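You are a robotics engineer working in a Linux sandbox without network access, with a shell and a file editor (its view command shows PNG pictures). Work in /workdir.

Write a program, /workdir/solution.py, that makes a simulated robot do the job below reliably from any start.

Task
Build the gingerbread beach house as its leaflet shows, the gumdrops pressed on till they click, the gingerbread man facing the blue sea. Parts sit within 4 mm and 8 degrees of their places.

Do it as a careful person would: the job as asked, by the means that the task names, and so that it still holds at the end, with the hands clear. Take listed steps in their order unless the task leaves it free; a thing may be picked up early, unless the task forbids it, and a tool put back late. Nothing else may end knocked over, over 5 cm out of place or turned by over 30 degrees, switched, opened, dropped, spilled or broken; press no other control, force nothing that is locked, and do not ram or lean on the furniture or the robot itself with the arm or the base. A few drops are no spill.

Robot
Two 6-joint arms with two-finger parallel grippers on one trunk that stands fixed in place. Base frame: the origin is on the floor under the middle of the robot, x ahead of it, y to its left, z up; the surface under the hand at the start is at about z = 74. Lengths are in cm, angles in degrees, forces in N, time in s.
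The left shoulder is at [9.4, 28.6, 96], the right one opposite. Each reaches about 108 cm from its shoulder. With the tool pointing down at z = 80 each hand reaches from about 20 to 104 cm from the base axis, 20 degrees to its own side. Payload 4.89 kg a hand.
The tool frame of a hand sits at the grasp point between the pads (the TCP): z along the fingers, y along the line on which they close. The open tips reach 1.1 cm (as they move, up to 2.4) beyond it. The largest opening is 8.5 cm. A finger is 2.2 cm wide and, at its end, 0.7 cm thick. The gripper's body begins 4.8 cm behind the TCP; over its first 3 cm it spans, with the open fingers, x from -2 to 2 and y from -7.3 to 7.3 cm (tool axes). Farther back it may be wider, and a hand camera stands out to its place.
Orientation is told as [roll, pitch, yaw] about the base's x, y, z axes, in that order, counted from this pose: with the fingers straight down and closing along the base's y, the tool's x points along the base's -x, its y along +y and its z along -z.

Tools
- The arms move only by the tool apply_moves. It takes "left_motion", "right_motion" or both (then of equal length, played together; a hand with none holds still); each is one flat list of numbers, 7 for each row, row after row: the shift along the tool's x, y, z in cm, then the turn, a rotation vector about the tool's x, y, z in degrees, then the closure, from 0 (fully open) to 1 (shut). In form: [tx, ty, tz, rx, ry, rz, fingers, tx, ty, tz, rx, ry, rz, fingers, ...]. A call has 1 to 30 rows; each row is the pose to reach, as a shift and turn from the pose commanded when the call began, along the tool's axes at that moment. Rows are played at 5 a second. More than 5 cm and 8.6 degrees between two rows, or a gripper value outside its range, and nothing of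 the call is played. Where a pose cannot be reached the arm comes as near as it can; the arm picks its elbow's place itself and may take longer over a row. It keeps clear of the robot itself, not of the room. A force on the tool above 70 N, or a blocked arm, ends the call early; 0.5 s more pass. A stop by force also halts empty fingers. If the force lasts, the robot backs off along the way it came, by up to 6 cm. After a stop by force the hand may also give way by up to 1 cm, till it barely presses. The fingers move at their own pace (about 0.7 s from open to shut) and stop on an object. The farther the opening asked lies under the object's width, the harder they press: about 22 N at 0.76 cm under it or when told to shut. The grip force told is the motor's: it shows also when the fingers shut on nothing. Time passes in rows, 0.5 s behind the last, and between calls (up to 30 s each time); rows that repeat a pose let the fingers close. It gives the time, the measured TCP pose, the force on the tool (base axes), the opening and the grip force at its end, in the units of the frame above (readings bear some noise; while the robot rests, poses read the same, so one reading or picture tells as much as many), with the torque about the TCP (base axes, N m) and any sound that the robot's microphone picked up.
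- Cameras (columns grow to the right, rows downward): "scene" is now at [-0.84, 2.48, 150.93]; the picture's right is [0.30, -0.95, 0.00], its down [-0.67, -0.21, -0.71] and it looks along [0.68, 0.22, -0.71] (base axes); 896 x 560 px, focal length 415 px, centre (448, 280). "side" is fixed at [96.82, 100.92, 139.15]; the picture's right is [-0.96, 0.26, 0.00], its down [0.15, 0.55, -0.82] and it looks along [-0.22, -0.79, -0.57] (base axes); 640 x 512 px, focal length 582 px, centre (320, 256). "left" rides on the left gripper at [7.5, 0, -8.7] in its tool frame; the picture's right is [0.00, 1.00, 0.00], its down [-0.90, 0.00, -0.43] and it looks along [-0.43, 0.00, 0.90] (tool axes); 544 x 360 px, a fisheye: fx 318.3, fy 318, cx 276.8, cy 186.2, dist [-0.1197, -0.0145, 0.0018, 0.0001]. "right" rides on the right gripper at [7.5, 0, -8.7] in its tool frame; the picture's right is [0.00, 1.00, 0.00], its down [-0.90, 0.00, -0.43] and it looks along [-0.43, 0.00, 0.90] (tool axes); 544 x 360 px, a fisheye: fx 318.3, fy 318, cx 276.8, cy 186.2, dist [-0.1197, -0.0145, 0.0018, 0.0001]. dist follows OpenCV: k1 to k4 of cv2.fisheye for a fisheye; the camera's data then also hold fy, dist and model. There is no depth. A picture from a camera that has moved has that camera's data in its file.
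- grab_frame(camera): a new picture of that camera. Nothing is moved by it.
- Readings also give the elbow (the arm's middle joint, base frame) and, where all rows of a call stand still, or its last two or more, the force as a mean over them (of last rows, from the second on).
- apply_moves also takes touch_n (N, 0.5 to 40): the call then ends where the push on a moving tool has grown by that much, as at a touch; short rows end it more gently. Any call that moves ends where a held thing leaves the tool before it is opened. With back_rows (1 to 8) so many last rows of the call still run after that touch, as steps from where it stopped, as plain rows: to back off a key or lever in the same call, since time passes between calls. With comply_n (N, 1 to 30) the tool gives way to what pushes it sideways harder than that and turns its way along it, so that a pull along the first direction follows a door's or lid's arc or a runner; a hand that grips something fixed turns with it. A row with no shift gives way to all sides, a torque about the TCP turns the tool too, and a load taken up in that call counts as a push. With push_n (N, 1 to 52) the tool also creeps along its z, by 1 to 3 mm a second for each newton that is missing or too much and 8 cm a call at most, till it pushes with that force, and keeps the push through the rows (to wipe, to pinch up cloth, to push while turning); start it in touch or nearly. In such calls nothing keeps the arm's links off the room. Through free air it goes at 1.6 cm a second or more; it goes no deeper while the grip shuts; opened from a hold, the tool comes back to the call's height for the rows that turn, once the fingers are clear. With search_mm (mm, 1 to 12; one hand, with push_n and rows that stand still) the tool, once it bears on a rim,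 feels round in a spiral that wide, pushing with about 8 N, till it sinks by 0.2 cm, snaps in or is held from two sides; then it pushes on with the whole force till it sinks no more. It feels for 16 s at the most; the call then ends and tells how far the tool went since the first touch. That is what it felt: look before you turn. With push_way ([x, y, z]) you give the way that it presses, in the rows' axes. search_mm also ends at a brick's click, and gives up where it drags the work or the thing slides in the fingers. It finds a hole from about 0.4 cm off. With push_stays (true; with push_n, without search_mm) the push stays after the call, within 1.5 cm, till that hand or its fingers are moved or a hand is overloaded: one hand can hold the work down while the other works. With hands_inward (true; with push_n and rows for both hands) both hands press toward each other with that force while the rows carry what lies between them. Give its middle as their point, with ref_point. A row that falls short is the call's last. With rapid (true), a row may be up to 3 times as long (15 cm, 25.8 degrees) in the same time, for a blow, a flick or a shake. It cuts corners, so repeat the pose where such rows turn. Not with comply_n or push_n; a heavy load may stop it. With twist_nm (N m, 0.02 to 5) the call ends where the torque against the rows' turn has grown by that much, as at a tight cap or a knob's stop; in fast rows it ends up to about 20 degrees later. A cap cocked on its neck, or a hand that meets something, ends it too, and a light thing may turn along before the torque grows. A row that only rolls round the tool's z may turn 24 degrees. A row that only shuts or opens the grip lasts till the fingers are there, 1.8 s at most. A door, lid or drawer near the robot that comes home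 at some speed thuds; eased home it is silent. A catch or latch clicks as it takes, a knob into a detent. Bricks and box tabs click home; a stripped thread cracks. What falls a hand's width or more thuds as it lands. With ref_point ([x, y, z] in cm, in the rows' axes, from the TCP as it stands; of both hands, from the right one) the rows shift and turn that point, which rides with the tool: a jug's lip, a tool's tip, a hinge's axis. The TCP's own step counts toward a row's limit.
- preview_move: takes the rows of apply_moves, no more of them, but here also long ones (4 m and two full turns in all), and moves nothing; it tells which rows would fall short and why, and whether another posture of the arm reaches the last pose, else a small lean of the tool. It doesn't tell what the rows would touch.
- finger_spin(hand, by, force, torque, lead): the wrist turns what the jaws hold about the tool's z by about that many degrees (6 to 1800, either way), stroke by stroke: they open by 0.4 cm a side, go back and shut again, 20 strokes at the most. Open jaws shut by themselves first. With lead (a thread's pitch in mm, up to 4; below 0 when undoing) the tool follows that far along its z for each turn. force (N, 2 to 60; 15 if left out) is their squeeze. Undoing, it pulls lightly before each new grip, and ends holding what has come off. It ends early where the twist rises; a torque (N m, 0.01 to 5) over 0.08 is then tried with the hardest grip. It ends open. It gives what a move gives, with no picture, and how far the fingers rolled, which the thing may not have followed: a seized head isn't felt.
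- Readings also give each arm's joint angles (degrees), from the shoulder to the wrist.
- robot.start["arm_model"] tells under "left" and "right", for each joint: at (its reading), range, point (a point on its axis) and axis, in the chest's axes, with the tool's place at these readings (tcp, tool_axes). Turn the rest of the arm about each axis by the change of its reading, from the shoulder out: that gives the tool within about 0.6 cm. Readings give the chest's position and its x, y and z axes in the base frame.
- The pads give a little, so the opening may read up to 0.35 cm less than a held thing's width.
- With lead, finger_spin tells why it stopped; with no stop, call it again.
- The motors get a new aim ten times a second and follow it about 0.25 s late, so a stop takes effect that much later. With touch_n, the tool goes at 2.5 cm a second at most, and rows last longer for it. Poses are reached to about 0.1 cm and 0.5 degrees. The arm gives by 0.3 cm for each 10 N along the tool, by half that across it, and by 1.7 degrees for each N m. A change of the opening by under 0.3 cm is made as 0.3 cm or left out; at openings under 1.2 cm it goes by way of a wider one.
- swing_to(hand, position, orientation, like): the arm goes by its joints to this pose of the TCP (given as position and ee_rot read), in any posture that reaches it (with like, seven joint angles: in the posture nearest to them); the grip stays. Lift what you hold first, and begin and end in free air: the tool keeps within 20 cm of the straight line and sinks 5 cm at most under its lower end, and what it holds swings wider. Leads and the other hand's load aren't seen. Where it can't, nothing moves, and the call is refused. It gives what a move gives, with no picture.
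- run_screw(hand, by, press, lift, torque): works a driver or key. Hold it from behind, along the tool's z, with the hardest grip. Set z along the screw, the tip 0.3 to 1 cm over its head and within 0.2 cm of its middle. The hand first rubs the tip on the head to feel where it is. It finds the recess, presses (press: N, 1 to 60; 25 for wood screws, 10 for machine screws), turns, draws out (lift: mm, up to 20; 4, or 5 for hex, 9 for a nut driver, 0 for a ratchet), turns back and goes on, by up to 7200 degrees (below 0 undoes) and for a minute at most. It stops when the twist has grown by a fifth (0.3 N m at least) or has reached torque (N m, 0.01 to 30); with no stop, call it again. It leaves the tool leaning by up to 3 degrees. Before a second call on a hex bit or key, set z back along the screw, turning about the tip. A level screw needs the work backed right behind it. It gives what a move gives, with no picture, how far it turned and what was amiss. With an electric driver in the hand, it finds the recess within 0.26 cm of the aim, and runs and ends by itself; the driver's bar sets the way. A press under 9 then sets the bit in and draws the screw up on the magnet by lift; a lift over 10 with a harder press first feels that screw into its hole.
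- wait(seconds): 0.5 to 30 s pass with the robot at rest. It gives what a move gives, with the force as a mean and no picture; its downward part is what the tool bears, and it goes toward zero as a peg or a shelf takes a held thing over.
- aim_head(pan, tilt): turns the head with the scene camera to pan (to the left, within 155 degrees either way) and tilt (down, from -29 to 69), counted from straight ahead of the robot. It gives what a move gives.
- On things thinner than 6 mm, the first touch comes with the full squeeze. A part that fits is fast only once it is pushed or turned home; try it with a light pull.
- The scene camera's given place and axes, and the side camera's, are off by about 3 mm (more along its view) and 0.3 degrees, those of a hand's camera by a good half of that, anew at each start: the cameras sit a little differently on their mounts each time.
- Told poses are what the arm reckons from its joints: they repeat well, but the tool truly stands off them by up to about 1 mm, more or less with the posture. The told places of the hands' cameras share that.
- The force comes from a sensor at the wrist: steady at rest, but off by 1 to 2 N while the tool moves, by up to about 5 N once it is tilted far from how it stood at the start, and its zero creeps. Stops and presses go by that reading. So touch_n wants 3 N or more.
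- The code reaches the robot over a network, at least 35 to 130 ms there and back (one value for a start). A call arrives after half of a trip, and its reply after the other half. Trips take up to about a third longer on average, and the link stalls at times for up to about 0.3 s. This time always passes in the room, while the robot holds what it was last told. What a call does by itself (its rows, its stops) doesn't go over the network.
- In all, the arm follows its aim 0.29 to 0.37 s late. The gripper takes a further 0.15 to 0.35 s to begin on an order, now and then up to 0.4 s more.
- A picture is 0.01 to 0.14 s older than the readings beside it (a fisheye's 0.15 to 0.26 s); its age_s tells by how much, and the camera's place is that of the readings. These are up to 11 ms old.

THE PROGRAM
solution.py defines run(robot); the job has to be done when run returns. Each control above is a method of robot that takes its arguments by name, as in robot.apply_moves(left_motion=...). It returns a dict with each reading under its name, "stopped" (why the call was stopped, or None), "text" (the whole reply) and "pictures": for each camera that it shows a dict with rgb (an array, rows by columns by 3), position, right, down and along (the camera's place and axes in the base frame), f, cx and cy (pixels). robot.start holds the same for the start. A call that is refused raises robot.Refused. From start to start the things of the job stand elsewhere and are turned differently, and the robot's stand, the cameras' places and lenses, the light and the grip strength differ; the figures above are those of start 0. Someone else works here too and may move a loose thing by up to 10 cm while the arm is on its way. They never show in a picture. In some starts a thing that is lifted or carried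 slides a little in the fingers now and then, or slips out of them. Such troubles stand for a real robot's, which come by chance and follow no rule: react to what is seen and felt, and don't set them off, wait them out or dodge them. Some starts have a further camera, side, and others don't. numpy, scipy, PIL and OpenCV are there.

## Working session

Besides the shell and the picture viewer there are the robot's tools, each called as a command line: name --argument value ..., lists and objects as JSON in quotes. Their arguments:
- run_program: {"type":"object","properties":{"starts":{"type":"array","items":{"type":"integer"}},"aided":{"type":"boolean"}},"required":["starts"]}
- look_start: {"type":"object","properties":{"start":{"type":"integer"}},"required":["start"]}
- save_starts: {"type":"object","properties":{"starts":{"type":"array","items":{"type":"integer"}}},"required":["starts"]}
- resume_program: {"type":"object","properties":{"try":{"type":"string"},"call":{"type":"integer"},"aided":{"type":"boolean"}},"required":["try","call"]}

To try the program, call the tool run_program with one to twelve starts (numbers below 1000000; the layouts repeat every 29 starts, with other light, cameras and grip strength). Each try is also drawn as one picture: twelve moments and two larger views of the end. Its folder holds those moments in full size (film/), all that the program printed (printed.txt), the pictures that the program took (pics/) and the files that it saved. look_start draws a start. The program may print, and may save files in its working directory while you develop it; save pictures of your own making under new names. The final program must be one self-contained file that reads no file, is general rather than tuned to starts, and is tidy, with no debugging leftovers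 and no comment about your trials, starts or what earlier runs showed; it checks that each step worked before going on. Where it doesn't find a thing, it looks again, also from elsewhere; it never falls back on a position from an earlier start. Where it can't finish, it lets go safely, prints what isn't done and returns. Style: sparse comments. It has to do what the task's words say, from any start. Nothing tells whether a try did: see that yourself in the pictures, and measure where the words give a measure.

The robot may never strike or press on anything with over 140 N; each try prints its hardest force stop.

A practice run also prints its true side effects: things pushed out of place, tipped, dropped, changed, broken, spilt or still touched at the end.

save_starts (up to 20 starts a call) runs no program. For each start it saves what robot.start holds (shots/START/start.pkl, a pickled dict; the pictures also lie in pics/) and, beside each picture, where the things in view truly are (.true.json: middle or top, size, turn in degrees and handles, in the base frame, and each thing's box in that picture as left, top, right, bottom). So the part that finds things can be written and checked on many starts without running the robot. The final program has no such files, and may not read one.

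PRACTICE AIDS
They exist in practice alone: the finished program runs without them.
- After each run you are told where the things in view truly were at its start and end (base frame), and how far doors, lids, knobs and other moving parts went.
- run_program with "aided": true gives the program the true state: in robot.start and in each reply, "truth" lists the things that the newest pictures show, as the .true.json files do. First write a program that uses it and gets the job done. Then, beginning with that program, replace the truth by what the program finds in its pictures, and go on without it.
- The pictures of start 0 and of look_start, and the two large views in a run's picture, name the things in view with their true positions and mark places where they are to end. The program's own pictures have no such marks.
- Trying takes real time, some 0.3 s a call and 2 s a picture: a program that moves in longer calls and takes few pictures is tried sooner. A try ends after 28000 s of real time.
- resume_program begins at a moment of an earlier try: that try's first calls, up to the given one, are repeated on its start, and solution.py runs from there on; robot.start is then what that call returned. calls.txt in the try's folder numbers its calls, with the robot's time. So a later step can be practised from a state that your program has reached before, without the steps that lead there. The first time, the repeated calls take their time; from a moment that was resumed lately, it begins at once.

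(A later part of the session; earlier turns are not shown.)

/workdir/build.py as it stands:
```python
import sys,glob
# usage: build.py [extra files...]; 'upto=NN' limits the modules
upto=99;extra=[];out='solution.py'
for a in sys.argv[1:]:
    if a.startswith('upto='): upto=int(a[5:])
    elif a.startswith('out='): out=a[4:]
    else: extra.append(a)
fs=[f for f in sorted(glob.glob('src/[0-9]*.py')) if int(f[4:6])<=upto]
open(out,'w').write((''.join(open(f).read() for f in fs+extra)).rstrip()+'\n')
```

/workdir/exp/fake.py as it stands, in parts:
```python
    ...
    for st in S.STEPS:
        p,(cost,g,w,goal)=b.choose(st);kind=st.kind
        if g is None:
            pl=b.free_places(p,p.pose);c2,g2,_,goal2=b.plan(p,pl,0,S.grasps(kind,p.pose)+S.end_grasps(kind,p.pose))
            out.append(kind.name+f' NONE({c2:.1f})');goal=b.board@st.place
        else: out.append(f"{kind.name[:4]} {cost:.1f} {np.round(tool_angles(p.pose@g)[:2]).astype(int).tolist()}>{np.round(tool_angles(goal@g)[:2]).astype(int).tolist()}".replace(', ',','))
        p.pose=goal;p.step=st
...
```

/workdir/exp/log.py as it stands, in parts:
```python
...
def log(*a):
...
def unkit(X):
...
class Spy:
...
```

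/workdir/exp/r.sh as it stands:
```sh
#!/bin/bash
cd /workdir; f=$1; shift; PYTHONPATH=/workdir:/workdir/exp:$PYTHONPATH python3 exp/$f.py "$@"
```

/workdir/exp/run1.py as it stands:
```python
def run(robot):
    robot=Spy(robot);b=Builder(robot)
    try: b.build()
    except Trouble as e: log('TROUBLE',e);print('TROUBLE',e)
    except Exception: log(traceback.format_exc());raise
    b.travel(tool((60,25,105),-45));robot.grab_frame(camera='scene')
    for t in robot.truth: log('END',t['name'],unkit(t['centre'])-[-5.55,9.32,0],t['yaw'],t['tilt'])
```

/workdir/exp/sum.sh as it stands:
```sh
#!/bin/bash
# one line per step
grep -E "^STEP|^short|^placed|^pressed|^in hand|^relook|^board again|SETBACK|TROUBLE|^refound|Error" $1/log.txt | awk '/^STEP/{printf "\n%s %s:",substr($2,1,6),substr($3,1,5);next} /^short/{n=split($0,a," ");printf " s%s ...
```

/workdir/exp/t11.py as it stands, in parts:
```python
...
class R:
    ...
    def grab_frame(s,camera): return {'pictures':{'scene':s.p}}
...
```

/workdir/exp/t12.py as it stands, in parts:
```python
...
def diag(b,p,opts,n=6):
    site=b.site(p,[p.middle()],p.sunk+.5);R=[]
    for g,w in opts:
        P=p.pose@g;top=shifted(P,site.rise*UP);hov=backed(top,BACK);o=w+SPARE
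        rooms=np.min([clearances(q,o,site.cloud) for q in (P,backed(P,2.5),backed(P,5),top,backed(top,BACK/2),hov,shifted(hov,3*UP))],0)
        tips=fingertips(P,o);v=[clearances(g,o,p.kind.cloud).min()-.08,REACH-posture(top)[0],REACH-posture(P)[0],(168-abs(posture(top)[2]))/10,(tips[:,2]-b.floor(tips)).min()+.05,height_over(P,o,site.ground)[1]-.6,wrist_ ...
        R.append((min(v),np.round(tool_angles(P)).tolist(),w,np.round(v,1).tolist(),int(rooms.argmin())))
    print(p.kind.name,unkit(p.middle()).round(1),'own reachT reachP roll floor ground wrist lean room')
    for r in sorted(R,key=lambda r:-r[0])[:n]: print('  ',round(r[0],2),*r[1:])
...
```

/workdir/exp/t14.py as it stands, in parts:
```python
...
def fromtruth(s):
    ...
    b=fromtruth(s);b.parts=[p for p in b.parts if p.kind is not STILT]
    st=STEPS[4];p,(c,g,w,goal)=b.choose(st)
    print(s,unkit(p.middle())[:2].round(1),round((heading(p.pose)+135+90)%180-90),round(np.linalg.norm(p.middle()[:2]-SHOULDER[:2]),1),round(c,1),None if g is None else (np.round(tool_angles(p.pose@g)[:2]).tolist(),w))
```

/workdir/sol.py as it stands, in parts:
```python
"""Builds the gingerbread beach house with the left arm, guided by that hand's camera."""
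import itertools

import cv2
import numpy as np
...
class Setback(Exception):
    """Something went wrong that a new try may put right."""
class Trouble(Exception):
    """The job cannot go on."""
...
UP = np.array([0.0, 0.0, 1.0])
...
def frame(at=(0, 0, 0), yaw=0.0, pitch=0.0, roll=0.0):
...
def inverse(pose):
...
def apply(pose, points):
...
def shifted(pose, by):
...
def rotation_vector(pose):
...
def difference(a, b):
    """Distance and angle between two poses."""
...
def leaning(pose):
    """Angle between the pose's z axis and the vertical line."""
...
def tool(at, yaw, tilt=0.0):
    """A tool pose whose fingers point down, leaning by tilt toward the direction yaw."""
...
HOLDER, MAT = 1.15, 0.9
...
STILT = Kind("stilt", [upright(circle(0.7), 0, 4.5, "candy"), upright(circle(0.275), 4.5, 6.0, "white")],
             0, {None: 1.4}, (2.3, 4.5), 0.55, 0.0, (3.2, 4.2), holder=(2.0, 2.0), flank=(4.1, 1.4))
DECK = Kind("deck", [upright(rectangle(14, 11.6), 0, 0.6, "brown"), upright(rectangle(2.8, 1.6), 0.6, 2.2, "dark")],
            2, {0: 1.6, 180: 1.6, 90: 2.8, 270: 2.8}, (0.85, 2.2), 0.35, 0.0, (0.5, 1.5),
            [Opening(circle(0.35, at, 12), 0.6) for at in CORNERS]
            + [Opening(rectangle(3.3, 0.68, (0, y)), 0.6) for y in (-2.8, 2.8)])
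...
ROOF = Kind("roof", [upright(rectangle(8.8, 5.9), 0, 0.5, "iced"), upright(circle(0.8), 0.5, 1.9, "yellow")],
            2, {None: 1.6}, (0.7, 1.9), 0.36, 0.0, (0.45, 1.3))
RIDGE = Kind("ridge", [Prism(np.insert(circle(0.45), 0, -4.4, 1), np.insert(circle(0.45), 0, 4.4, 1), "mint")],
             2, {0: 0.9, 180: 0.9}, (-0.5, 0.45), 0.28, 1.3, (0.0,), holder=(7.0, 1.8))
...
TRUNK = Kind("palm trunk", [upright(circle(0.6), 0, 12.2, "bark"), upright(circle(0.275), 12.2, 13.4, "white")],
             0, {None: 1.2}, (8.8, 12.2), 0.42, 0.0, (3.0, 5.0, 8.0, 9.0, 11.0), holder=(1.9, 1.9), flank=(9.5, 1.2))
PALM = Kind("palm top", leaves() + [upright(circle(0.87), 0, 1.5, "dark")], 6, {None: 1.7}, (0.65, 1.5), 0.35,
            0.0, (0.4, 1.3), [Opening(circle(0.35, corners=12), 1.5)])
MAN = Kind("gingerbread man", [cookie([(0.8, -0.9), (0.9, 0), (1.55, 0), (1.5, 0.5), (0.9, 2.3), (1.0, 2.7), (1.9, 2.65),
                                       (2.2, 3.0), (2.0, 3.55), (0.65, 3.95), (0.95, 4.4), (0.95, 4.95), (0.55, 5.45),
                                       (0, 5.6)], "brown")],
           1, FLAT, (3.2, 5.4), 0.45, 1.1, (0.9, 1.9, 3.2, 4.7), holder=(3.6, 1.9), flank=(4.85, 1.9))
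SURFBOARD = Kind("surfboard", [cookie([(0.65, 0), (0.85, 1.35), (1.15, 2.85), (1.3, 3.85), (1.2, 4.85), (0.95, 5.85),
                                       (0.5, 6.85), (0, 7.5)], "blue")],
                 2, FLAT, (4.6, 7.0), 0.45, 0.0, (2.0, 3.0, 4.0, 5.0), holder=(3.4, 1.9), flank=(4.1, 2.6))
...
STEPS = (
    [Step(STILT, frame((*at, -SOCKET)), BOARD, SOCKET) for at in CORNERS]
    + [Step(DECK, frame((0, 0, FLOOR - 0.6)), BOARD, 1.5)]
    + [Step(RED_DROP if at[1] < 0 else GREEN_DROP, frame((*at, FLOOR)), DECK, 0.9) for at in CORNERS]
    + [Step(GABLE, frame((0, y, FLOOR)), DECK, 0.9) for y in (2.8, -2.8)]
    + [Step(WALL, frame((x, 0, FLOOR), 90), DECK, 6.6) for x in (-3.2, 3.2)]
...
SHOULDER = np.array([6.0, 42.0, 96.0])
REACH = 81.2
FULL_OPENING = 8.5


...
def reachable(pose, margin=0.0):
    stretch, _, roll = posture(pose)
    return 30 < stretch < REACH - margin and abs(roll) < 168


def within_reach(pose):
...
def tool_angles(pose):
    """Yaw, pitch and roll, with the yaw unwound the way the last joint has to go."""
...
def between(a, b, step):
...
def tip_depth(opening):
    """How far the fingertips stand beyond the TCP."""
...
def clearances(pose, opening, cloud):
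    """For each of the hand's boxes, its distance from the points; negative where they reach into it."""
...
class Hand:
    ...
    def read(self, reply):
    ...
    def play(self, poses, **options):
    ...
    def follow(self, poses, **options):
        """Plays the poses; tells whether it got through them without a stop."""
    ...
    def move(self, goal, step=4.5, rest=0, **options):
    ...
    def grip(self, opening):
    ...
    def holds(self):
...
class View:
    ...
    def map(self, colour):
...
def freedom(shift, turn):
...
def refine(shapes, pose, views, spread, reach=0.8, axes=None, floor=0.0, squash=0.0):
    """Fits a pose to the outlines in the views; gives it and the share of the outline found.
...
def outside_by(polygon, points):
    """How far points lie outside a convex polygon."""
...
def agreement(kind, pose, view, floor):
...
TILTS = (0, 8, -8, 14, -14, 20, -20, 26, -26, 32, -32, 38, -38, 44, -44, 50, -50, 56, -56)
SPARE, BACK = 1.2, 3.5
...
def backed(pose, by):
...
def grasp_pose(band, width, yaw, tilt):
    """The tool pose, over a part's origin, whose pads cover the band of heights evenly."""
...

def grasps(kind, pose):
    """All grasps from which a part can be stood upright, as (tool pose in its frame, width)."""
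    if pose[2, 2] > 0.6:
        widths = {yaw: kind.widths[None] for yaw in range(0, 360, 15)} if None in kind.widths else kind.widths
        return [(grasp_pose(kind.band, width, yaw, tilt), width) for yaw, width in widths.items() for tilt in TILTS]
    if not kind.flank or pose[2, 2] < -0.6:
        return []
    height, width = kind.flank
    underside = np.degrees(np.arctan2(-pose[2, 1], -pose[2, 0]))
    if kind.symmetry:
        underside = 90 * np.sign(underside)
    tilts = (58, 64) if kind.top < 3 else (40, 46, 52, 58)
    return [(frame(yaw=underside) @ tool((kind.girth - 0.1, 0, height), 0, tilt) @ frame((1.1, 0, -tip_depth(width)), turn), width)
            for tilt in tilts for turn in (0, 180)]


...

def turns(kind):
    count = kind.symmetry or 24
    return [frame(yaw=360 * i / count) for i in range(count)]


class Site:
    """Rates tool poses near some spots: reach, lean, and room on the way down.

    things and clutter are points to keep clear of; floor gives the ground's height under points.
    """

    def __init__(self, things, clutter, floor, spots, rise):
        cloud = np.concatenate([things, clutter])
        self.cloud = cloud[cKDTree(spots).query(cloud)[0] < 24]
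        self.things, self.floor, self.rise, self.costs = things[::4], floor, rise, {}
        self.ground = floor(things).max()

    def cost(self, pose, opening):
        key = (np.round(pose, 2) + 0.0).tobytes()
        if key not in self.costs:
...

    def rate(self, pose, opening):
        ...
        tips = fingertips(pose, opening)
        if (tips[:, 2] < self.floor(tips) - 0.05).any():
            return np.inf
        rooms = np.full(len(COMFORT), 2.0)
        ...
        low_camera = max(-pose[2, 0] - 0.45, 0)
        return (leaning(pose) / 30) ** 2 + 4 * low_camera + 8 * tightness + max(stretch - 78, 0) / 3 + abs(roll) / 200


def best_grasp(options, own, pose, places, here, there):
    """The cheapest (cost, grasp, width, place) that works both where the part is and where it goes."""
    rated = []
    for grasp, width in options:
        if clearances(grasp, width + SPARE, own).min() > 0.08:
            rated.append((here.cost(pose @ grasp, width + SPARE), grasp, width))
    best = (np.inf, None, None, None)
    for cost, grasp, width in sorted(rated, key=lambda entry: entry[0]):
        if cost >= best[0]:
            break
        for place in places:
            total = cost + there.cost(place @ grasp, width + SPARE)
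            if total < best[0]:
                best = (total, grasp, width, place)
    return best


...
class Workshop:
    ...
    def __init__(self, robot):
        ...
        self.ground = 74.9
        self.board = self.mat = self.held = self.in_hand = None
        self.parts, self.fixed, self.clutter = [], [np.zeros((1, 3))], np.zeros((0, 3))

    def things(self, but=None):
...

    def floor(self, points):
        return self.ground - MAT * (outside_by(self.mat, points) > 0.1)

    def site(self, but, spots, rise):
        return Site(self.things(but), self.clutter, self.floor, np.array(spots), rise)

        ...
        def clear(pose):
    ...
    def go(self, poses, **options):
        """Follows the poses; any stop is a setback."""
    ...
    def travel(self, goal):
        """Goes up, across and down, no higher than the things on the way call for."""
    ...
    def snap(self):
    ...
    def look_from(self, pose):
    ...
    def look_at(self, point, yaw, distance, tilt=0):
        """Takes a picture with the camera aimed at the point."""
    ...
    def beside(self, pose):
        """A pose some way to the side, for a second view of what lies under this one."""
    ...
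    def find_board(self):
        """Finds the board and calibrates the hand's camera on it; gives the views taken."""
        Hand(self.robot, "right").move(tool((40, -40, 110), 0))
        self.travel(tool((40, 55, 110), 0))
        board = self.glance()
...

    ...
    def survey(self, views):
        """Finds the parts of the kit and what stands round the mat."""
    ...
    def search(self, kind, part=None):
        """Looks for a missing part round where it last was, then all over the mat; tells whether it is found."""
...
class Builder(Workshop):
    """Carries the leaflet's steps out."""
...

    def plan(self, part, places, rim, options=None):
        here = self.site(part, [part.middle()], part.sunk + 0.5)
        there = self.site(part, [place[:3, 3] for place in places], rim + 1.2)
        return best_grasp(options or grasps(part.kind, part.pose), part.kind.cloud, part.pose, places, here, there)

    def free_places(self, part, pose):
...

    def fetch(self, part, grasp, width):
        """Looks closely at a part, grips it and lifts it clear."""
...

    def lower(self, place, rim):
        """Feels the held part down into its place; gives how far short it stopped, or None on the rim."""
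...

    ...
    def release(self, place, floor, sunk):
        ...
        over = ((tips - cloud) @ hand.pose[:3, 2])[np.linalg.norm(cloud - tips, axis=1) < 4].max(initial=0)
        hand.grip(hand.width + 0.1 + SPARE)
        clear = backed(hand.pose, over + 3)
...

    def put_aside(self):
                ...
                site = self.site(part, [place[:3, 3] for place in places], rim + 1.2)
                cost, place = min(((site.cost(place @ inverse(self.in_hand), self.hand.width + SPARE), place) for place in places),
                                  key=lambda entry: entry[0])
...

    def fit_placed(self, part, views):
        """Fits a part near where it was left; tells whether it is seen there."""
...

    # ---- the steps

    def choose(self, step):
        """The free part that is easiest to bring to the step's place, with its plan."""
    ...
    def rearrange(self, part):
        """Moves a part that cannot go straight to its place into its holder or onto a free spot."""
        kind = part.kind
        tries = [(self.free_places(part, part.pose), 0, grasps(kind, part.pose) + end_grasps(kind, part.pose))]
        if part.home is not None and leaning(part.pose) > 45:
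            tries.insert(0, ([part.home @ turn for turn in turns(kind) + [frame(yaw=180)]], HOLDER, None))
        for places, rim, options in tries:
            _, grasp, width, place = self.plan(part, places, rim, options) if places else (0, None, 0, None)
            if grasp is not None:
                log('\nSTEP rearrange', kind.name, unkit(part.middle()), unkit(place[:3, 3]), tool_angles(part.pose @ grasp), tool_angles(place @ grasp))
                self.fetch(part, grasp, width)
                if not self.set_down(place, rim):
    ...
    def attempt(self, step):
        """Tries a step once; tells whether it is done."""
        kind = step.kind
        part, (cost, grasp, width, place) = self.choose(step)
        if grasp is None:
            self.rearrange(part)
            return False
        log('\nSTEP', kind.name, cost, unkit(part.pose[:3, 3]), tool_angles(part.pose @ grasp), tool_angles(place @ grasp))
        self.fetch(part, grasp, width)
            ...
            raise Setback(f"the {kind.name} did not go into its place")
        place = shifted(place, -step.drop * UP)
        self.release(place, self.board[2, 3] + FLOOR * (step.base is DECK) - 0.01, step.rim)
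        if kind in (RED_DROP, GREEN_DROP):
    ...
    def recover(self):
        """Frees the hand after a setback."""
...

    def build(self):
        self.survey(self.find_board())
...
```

```bash
cd /workdir && cp -r src src_v2 && python3 - <<'E'
import re
def sub(f,a,b,n=1):
    s=open(f).read();assert s.count(a)>=1,(f,a);s=s.replace(a,b) if n==0 else s.replace(a,b,n);open(f,'w').write(s)
P='src/40_plan.py'
s=open(P).read()
i=s.index('def grasps(');j=s.index('def turns(')
s=s[:i]+'''class Grasp:
    """A tool pose in a part's frame, the part's width there, the fingers' opening for it and its drawback."""

    def __init__(self, pose, width, spare=SPARE, drawback=0.0):
        self.pose, self.width, self.opening, self.drawback = pose, width, width + spare, drawback


def grasps(kind, pose, snug=False):
    """All grasps from which a part can be stood upright; snug ones are off centre or barely open."""
    if pose[2, 2] > 0.6:
        widths = {yaw: kind.widths[None] for yaw in np.arange(0, 360, 7.5 if snug else 15)} if None in kind.widths else kind.widths
        variants = [(ahead, spare) for ahead in (0, -0.5, 0.5) for spare in (SPARE, 0.65)] if snug else [(0, SPARE)]
        return [Grasp(frame(yaw=yaw) @ frame((ahead, 0, 0)) @ grasp_pose(kind.band, width, 0, tilt), width, spare,
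                      3 * (abs(ahead) + SPARE - spare))
                for yaw, width in widths.items() for tilt in TILTS for ahead, spare in variants if not ahead or abs(tilt) < 35]
    if not kind.flank or pose[2, 2] < -0.6:
        return []
    height, width = kind.flank
    underside = np.degrees(np.arctan2(-pose[2, 1], -pose[2, 0]))
    if kind.symmetry:
        underside = 90 * np.sign(underside)
    return [Grasp(frame(yaw=underside) @ tool((kind.girth - 0.1, 0, height), 0, tilt) @ frame((1.1, 0, -tip_depth(width)), turn),
                  width, spare, 3 * (SPARE - spare))
            for tilt in ((58, 64) if kind.top < 3 else (40, 46, 52, 58)) for turn in (0, 180) for spare in (SPARE, 0.65)]


def end_grasps(kind, pose):
    """Grasps of a short round part that lies on its side, by its two ends."""
    if kind.symmetry or kind.top > 3 or abs(pose[2, 2]) > 0.6:
        return []
    middle, across = apply(pose, kind.middle), np.degrees(np.arctan2(pose[1, 2], pose[0, 2])) + 90
    return [Grasp(inverse(pose) @ frame(middle, across + turn) @ frame((ahead, 0, 0)) @ grasp_pose((-0.45, 0.5), kind.top, 0, tilt),
                  kind.top, drawback=3 * abs(ahead))
            for turn in (0, 180) for tilt in TILTS[:7] for ahead in (0, -0.5, 0.5)]


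'''+s[j:]
i=s.index('def best_grasp(')
s=s[:i]+'''def best_grasp(options, own, pose, places, here, there):
    """The cheapest (cost, grasp, place) that works both where the part is and where it goes."""
    rated = [(here.cost(pose @ grasp.pose, grasp.opening) + grasp.drawback, grasp) for grasp in options]
    best = (np.inf, None, None)
    for cost, grasp in sorted(rated, key=lambda entry: entry[0]):
        if cost >= best[0]:
            break
        if clearances(grasp.pose, grasp.opening, own).min() > 0.08:
            for place in places:
                total = cost + there.cost(place @ grasp.pose, grasp.opening)
                if total < best[0]:
                    best = (total, grasp, place)
    return best


'''
open(P,'w').write(s)
sub(P,'''    things and clutter are points to keep clear of; floor gives the ground's height under points.
''','''    things and clutter are points to keep clear of; floor gives the ground's height under and
    round points; snags are tool poses at which the fingers have met something before.
''')
sub(P,'clutter, floor, spots, rise):','clutter, floor, snags, spots, rise):')
sub(P,'''self.rise, self.costs = things[::4], floor, rise, {}
        self.ground = floor(things).max()''','''self.snags, self.rise, self.costs = things[::4], floor, snags, rise, {}
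        self.ground = floor(things, 0).max()''')
sub(P,'key = (np.round(pose, 2) + 0.0).tobytes()','key = (np.round(pose, 2) + 0.0).tobytes(), opening')
sub(P,'self.floor(tips) - 0.05).any():\n            return np.inf','self.floor(tips, 0.1) - 0.05).any():\n            return np.inf')
sub(P,'''        return (leaning(pose) / 30) ** 2 + 4 * low_camera + 8 * tightness + max(stretch - 78, 0) / 3 + abs(roll) / 200''',
'''        doubts = int((tips[:, 2] < self.floor(tips, 0.5) - 0.05).any()) + sum(
            np.linalg.norm(snag[:3, 3] - pose[:3, 3]) < 0.4 and abs(snag[:3, 1] @ pose[:3, 1]) > 0.95 for snag in self.snags)
        return ((leaning(pose) / 30) ** 2 + 4 * low_camera + 8 * tightness + 6 * doubts
                + max(stretch - 78, 0) / 3 + abs(roll) / 200)''')
T='src/50_task.py'
sub(T,'''    def floor(self, points):
        return self.ground - MAT * (outside_by(self.mat, points) > 0.1)''','''    def floor(self, points, margin):
        return self.ground - MAT * (outside_by(self.mat, points) > margin)''')
sub(T,'self.floor, np.array(spots)','self.floor, self.snags, np.array(spots)')
sub(T,'''self.board = self.mat = self.held = self.in_hand = None
''','''self.board = self.mat = self.held = self.in_hand = self.grasp = None
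        self.snags = []
''')
sub('src/20_motion.py','30 < stretch','22 < stretch')
B='src/60_build.py'
sub(B,'''    def plan(self, part, places, rim, options=None):
        here = self.site(part, [part.middle()], part.sunk + 0.5)
        there = self.site(part, [place[:3, 3] for place in places], rim + 1.2)
        return best_grasp(options or grasps(part.kind, part.pose), part.kind.cloud, part.pose, places, here, there)
''','''    def plan(self, part, places, rim, extra=()):
        """The best (cost, grasp, place) for taking a part to one of the places."""
        here = self.site(part, [part.middle()], part.sunk + 0.5)
        there = self.site(part, [place[:3, 3] for place in places], rim + 1.2)
        for snug in (False, True):
            best = best_grasp([*grasps(part.kind, part.pose, snug), *extra], part.kind.cloud, part.pose, places, here, there)
            if best[0] < 6:
                break
        return best
''')
s=open(B).read()
i=s.index('    def fetch(');j=s.index('    def lower(')
s=s[:i]+'''    def look_again(self, part, hover):
        """Goes to hover over a part, measures it closely and checks that it is still there."""
        kind = part.kind
        views = [self.look_from(self.beside(hover))]
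        self.travel(hover)
        views.append(self.snap())
        level = leaning(part.pose) < 2
        pose, share = refine(kind.shapes, part.pose, views, freedom((0.3, 0.3, 0.1), (0.2, 0.2, 2) if level else 3),
                             0.35, frame(part.middle()), part.floor)
        log('relook', share, agreement(kind, pose, views[-1], part.floor), part.share, pose[:3, 3] - part.pose[:3, 3], rotation_vector(pose @ inverse(part.pose)))
        if min(share, agreement(kind, pose, views[-1], part.floor)) < 0.68 * part.share:
            part.lost = True
            raise Setback(f"the {kind.name} is not where it was")
        part.pose = pose

    def fetch(self, part, grasp):
        """Grips a part and lifts it clear."""
        hand, kind = self.hand, part.kind
        tips = apply(grasp.pose, (0, 0, tip_depth(grasp.width)))
        over = ((tips - kind.cloud) @ grasp.pose[:3, 2])[np.linalg.norm(kind.cloud - tips, axis=1) < 4].max()
        hand.opening = max(grasp.opening, 3.5)
        self.look_again(part, within_reach(backed(part.pose @ grasp.pose, over + 3)))
        goal, hand.opening = part.pose @ grasp.pose, grasp.opening
        self.go(between(hand.pose, backed(goal, over + 0.8), 1.5) + [backed(goal, over + 0.8)])
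        hand.follow([backed(goal, by) for by in np.arange(over + 0.3, 0, -0.5)] + [goal] * 2, touch_n=5)
        log('at grasp', (goal - hand.pose)[:3, 3])
        if difference(hand.pose, goal)[0] < 0.35:
            hand.grip(max(grasp.width - kind.squeeze, 0))
        if not (hand.holds() and abs(hand.width - grasp.width + 0.08) < 0.3) or hand.stopped:
            part.lost = True
            self.snags.append(goal)
            raise Setback(f"the fingers missed the {kind.name}")
        self.held, self.grasp, self.in_hand = part, grasp, inverse(hand.pose) @ part.pose
        self.in_hand[1, 3] = inverse(grasp.pose)[1, 3]
        log.watch = kind.name
        top = shifted(hand.pose, (part.sunk + 0.5) * UP)
        part.floor, part.sunk, clear = 0.0, 0.0, within_reach(backed(top, BACK))
        self.go(between(hand.pose, top, 0.6) + between(top, clear, 1.5))

    def hover_over(self, place, rim):
        """Carries the held part over its place; a flat one is measured anew in the fingers."""
        kind = self.held.kind
        self.travel(within_reach(backed(shifted(place @ inverse(self.in_hand), (rim + 1.2) * UP), BACK)))
        view = self.snap()
        if kind.girth > 2:
            carried = view.told @ inverse(self.mount)
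            pose, share = refine(kind.shapes, carried @ self.in_hand, [view], freedom((0.3, 0.08, 0.3), (0.7, 3, 0.7)),
                                 0.6, carried @ frame((0, 0, 2)), squash=0.03)
            slid, turned = difference(carried @ self.in_hand, pose)
            log('in hand', share, (inverse(carried) @ pose - self.in_hand)[:3, 3], rotation_vector(inverse(carried) @ pose @ inverse(self.in_hand)))
            if share > 0.6 and (slid > 0.25 or turned > 2):
                self.in_hand = inverse(carried) @ pose
        return view

    def turn_true(self, place):
        """Turns the held part on its pin by as much as it has twisted in the fingers."""
        pose, share = refine(self.held.kind.shapes, place, [self.snap()], freedom(0.1, (1, 1, 8)), 0.7)
        error = rotation_vector(inverse(pose) @ place)[2]
        log('twisted', share, error)
        if share > 0.5 and abs(error) > 2:
            self.go(between(self.hand.pose, place @ frame(yaw=error) @ inverse(place) @ self.hand.pose, 1.0))

'''+s[j:]
i=s.index('    def fit_placed(');j=s.index('    # ---- the steps')
s=s[:i]+'''    def drag(self, part):
        """Draws a flat part that lies out of reach nearer, with the shut fingers on its top; tells whether it could."""
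        hand, kind = self.hand, part.kind
        inward = np.degrees(np.arctan2(*(SHOULDER - part.middle())[1::-1]))
        tree, cloud, site = cKDTree(self.things(part)[:, :2]), part.cloud()[::5], self.site(part, [part.middle()], 2)
        rated = []
        for turn, length, yaw, tilt in itertools.product(range(-60, 61, 15), (4.5, 3), range(-45, 46, 15), TILTS[:13]):
            way = frame(yaw=inward + turn)[:3, 0]
            spot = apply(part.pose, (0, 0, kind.cuts[0])) + way * (kind.girth - 1.2)
            start = tool(spot + 1.1 * abs(np.sin(np.radians(tilt))) * UP, yaw, tilt) @ frame((0, 0, -tip_depth(0)))
            cost = site.cost(start, 0.0) + site.cost(shifted(start, way * length), 0.0) - length * np.cos(np.radians(turn))
            rated.append((cost, start, way * length))
        for cost, start, shift in sorted(rated, key=lambda entry: entry[0]):
            if cost < np.inf and tree.query((cloud + shift)[:, :2])[0].min() > 1.2:
                log('\\nSTEP drag', kind.name, cost, unkit(start[:3, 3]), tool_angles(start), shift)
                hand.opening = 3.5
                self.look_again(part, within_reach(backed(start, 6)))
                hand.opening = 0.0
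                self.go(between(hand.pose, shifted(start, 1.2 * UP), 1.0))
                if not hand.move(shifted(start, -0.6 * UP), step=0.25, rest=1, touch_n=3):
                    hand.play(between(hand.pose, shifted(hand.pose, shift), 0.3), push_n=4, push_way=[*map(float, -hand.pose[2, :3])])
                self.go([shifted(hand.pose, up * UP) for up in (0.5, 1.5, 3)])
                part.pose, part.lost = shifted(part.pose, shift), True
                return True
        return False

    def sits(self, part, place, views):
        """Fits a part where it was left; tells whether the views show it in its place."""
        kind, centre = part.kind, frame(part.middle())
        pose, part.share = refine(kind.shapes, part.pose, views, freedom(0.4, (3, 3, 3 if kind.symmetry else 0)), 0.5, centre, part.floor)
        held_still = refine(kind.shapes, place, views, freedom(0.03, 0.4), 0.2, centre, part.floor)[1]
        off = np.linalg.norm(apply(pose, kind.middle) - apply(place, kind.middle))
        log('placed', part.share, (apply(pose, kind.middle) - apply(place, kind.middle)) @ self.board[:3, :3], rotation_vector(pose @ inverse(place)) @ self.board[:3, :3], held_still)
        fits = off < 0.42 and difference(place, pose)[1] < 7 and part.share > 0.45
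        if not fits and held_still > max(0.82 * part.share, 0.42):
            pose, fits = place, True
        if part.share > 0.6:
            part.pose = pose
        return fits

    def inspect(self, part, place, views):
        """Checks that a part sits in its place, from more sides where the views leave doubt."""
        if self.sits(part, place, views):
            return
        yaw = tool_angles(self.hand.pose)[0]
        if self.sits(part, place, views + [self.look_at(part.middle(), (yaw + turn + 180) % 360 - 180, 22) for turn in (70, -70)]):
            return
        part.lost = part.share <= 0.6
        if not part.lost or self.search(part.kind, part):
            raise Setback(f"the {part.kind.name} does not sit in its place")
        part.lost = False
        print(f"The {part.kind.name} cannot be made out in its place, nor anywhere else.")

'''+s[j:]
open(B,'w').write(s)
sub(B,'hand.grip(hand.width + 0.1 + SPARE)','hand.grip(self.grasp.opening)')
sub(B,'self.hand.width + SPARE), place)','self.grasp.opening), place)')
sub(B,'''0, grasps(kind, part.pose) + end_grasps(kind, part.pose))]''','''0, end_grasps(kind, part.pose))]''')
sub(B,'HOLDER, None))','HOLDER, []))')
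sub(B,'''        for places, rim, options in tries:
            _, grasp, width, place = self.plan(part, places, rim, options) if places else (0, None, 0, None)''','''        for places, rim, extra in tries:
            _, grasp, place = self.plan(part, places, rim, extra) if places else (0, None, None)''')
sub(B,'tool_angles(part.pose @ grasp), tool_angles(place @ grasp))','tool_angles(part.pose @ grasp.pose), tool_angles(place @ grasp.pose), grasp.drawback)',0)
sub(B,'self.fetch(part, grasp, width)','self.fetch(part, grasp)',0)
sub(B,'(cost, grasp, width, place) = self.choose(step)','(cost, grasp, place) = self.choose(step)')
sub(B,'''        if grasp is None:
            self.rearrange(part)
            return False
''','''        if cost > 9 and kind is DECK and not part.step and self.drag(part):
            return False
        if grasp is None:
            self.rearrange(part)
            return False
''')
sub(B,'''        place = shifted(place, -step.drop * UP)
''','''        if kind is PALM:
            self.turn_true(place)
        place = shifted(place, -step.drop * UP)
''')
F='exp/fake.py'
sub(F,'p,(cost,g,w,goal)','p,(cost,g,goal)');sub(F,'c2,g2,_,goal2=b.plan(p,pl,0,S.grasps(kind,p.pose)+S.end_grasps(kind,p.pose))','c2,g2,goal2=b.plan(p,pl,0,S.end_grasps(kind,p.pose))')
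sub(F,'p.pose@g)','p.pose@g.pose)');sub(F,'goal@g)','goal@g.pose)');sub(F,"{cost:.1f} {","{cost:.1f}{'*'*(g.drawback>0)} {")
sub('exp/t14.py','(c,g,w,goal)','(c,g,goal)');sub('exp/t14.py','p.pose@g)[:2]).tolist(),w)','p.pose@g.pose)[:2]).tolist(),g.width,g.drawback)')
sub('exp/t12.py','for g,w in opts:\n        P=','for G in opts:\n        g,w=G.pose,G.width;P=');sub('exp/t12.py','o=w+SPARE','o=G.opening');sub('exp/t12.py','b.floor(tips)','b.floor(tips,.1)')
E
python3 build.py out=sol.py && (exp/r.sh fake 146 153 157 & exp/r.sh t14 | awk '$5>5.6 || $6>5.6' | grep -v "5.5 (" | grep -E " ([6-9]\.|1[0-9]\.|inf)[0-9]* [(N]"; wait)
```

```text
11 [-30.3  10.3] 83 102.7 7.0 ([-142.0, 44.0], 2.8, 0.0)
12 [-29.5  13.1] -1 104.2 inf None
19 [-29.8  11. ] 79 102.9 6.6 ([-146.0, 44.0], 2.8, 0.0)
20 [-27.4  11.8] -1 101.9 inf None
22 [-26.2  12. ] -70 101.2 6.3 ([155.0, 26.0], 1.6, 1.5)
23 [-24.3  14.1] -1 101.7 6.8 ([134.0, 32.0], 2.8, 1.5)
146 survey 0 20 minshare 0.57 []
146 3603 23 stil 0.5 [-15,-14]>[0,-14] | stil 0.1 [0,0]>[0,0] | stil 0.0 [-15,0]>[-15,0] | stil 0.1 [-15,0]>[0,0] | deck 5.6 [-135,38]>[-135,38] | gree 0.5 [15,-14]>[0,-14] | red  0.0 [0,0]>[0,0] | gree 0.0 [-15,0]>[-15,0] | red  1.3 [45,-20]>[0,-20] | gabl 0.9 [45,-14]>[45,-14] | gabl 1.5 [45,-20]>[45,-20] | wall 1.5 [45,0]>[-45,0] | wall 0.7 [45,0]>[-45,0] | roof 1.4 [1,-26]>[6,0] | roof 1.0 [15,14]>[15,-16] | ridg 0.6 [-45,-8]>[-45,-8] | palm 0.0 [-30,0]>[-15,0] | palm 0.1 [-18,0]>[0,0] | ging 10.4 [-135,56]>[-135,56] | surf 1.6 [45,8]>[45,8]
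153 survey 0 20 minshare 0.64 [('green', 86)]
153 3620 28 stil 0.5 [-15,-14]>[0,-14] | stil 0.1 [0,0]>[0,0] | stil 0.0 [-15,0]>[-15,0] | stil 0.1 [-15,0]>[0,0] | deck 4.5 [164,32]>[135,32] | gree 1.0 [-105,-14]>[0,-14] | red  0.1 [0,0]>[0,0] | gree 6.9 [-13,-36]>[91,58] | red  6.7* [-45,-14]>[0,-14] | gabl 0.9 [45,-14]>[45,-14] | gabl 1.5 [45,-20]>[45,-20] | wall 1.5 [45,0]>[-45,0] | wall 0.7 [45,0]>[-45,0] | roof 1.4 [15,-26]>[18,5] | roof 1.2 [-59,20]>[45,-15] | ridg 0.6 [-45,-8]>[-45,-8] | palm 0.0 [-30,0]>[-15,0] | palm 0.0 [-23,0]>[-15,0] | ging 10.4 [-135,56]>[-135,56] | surf 1.7 [46,8]>[45,8]
157 survey 0 20 minshare 0.6 [('roof', 18)]
157 3503 27 stil 0.5 [-15,-14]>[0,-14] | stil 0.1 [0,0]>[0,0] | stil 0.0 [-15,0]>[-15,0] | stil 0.1 [-15,0]>[0,0] | deck NONE(inf) | gree 0.5 [0,-14]>[0,-14] | red  0.0 [0,0]>[0,0] | gree 0.1 [-15,0]>[-15,0] | red  0.1 [0,0]>[0,0] | gabl 0.9 [45,-14]>[45,-14] | gabl 1.5 [45,-20]>[45,-20] | wall 1.5 [45,0]>[-45,0] | wall 0.7 [45,0]>[-45,0] | roof 1.2 [122,-15]>[32,2] | roof 1.0 [15,14]>[15,-16] | ridg 0.6 [-45,-8]>[-45,-8] | palm 0.0 [-30,0]>[-15,0] | palm 0.1 [-25,0]>[0,0] | ging 10.4 [-135,56]>[-135,56] | surf 1.6 [45,8]>[45,8]
```

```bash
cd /workdir && cat > exp/ed.py <<'E'
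def sub(f,a,b,n=1):
    s=open(f).read();assert s.count(a)>=1,(f,a);s=s.replace(a,b) if n==0 else s.replace(a,b,n);open(f,'w').write(s)
def span(f,a,b,new):
    s=open(f).read();i=s.index(a);j=s.index(b,i) if b else len(s);open(f,'w').write(s[:i]+new+s[j:])
G,M,MO,V,P,T,B=['src/'+n+'.py' for n in '00_geom 10_models 20_motion 30_vision 40_plan 50_task 60_build'.split()]
E
PYTHONPATH=exp python3 - <<'E'
from ed import *
sub(B,"if cost > 9 and kind is DECK and not part.step and self.drag(part):","if cost > 9 and kind is DECK and part.pose[2, 3] < self.ground + 0.5 and self.drag(part):")
span(B,'    def build(self):',None,'''    def carry_out(self, step):
        upset = False
        for _ in range(8):
            try:
                if upset:
                    self.recover()
                upset = False
                if self.attempt(step):
                    return
            except Setback as why:
                print(f"Trying again: {why}.")
                log('SETBACK', why)
                upset = True
        raise Trouble(f"the {step.kind.name} would not go into its place")

    def open_steps(self):
        return [step for step in STEPS if not any(part.step is step for part in self.parts)]

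    def review(self):
        """Looks the finished work over; a loose part that has left its place counts as not done."""
        self.hand.opening = FULL_OPENING
        views = [self.look_at(apply(self.board, spot), yaw, 27, tilt) for spot, yaw, tilt in (
            ((11, -2, 6), 60, 0), ((11, -2, 6), -20, 10), ((5, 0, 9), -45, 0), ((0, 0, 11), -45, -10), ((0, 0, 11), -120, 0))]
        for part in list(self.parts):
            if part.kind in (ROOF, RIDGE, TRUNK, PALM, MAN, SURFBOARD):
                kind, centre = part.kind, frame(part.middle())
                pose, share = refine(kind.shapes, part.pose, views, freedom(0.3, 3), 0.4, centre, part.floor)
                log('review', kind.name, share, part.share, difference(pose, part.pose))
                if share < 0.3 or np.linalg.norm(apply(pose, kind.middle) - part.middle()) > 0.8:
                    try:
                        self.inspect(part, part.pose, views)
                    except Setback as why:
                        print(f"Trying again: {why}.")
                        log('SETBACK', why)
                        part.step = None

    def build(self):
        self.survey(self.find_board())
        for _ in range(3):
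            if self.open_steps():
                for step in self.open_steps():
                    self.carry_out(step)
                self.review()

    def withdraw(self):
        """Puts down what the hand still holds and takes it away from the work."""
        hand, mishaps = self.hand, (Setback, Trouble, self.robot.Refused)
        with suppress(*mishaps):
            if self.held or hand.stopped:
                self.recover()
        with suppress(*mishaps):
            if self.held:
                hand.move(shifted(hand.pose, (self.ground - hand.pose[2, 3]) * UP), step=0.4, touch_n=4)
                self.release(hand.pose @ self.in_hand, 0.0, 0.0)
        with suppress(*mishaps):
            self.travel(tool(ASIDE, 0))


def run(robot):
    builder = Builder(robot)
    try:
        builder.build()
    except (Setback, Trouble, robot.Refused) as why:
        print(f"Stopped: {why}.")
        log('TROUBLE', why)
    builder.withdraw()
    undone = [step.kind.name for step in builder.open_steps()]
    print(f"Not done: {', '.join(undone)}." if undone else "The beach house is built.")


''')
sub(G,'import itertools\n','import itertools\nfrom contextlib import suppress\n')
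sub(T,'self.travel(tool((40, 55, 110), 0))','self.travel(tool(ASIDE, 0))')
sub(MO,'REACH = 81.2\n','REACH = 81.2\nASIDE = (40, 55, 110)\n')
sub(T,'''    def floor(self, points, margin):''','''    def floor(self, points, margin):''')
open('exp/run1.py','w').write('''_run=run
def run(robot):
    robot=Spy(robot)
    try: _run(robot)
    except Exception: log(traceback.format_exc());raise
    robot.grab_frame(camera='scene')
    for t in robot.truth: log('END',t['name'],unkit(t['centre'])-[-5.55,9.32,0],t['yaw'],t['tilt'])
''')
E
sed -i 's/|^refound|Error"/|^refound|^twisted|Error"/' exp/sum.sh
python3 build.py exp/log.py exp/run1.py && python3 build.py out=sol.py && cat > exp/t17.py <<'E'
from t14 import *
class Stop(Exception): pass
def la(*a): raise Stop
for s in (12,20):
    b=fromtruth(s);b.parts=[p for p in b.parts if p.kind is not STILT];b.hand=type('H',(),{})();b.look_again=la;os.environ['V']='1'
    p=[p for p in b.parts if p.kind is DECK][0];t=time.time()
    try: print(b.drag(p))
    except Stop: print(time.time()-t)
E
exp/r.sh t17
```

```text
STEP drag deck -2.32 [-24.71,10.05,78.06] [15.0,-26.0,0.0] [-4.4,-0.94,0.0]
1.325653314590454

STEP drag deck -2.84 [-23.02,8.99,78.02] [15.0,-14.0,0.0] [-4.41,-0.91,0.0]
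1.715970754623413
```

```bash
cd /workdir && PYTHONPATH=exp python3 - <<'E'
from ed import *
sub(B,'''            if self.held or hand.stopped:
                self.recover()''','''            self.recover()''')
E
python3 build.py exp/log.py exp/run1.py
```

```text
(no output)
```

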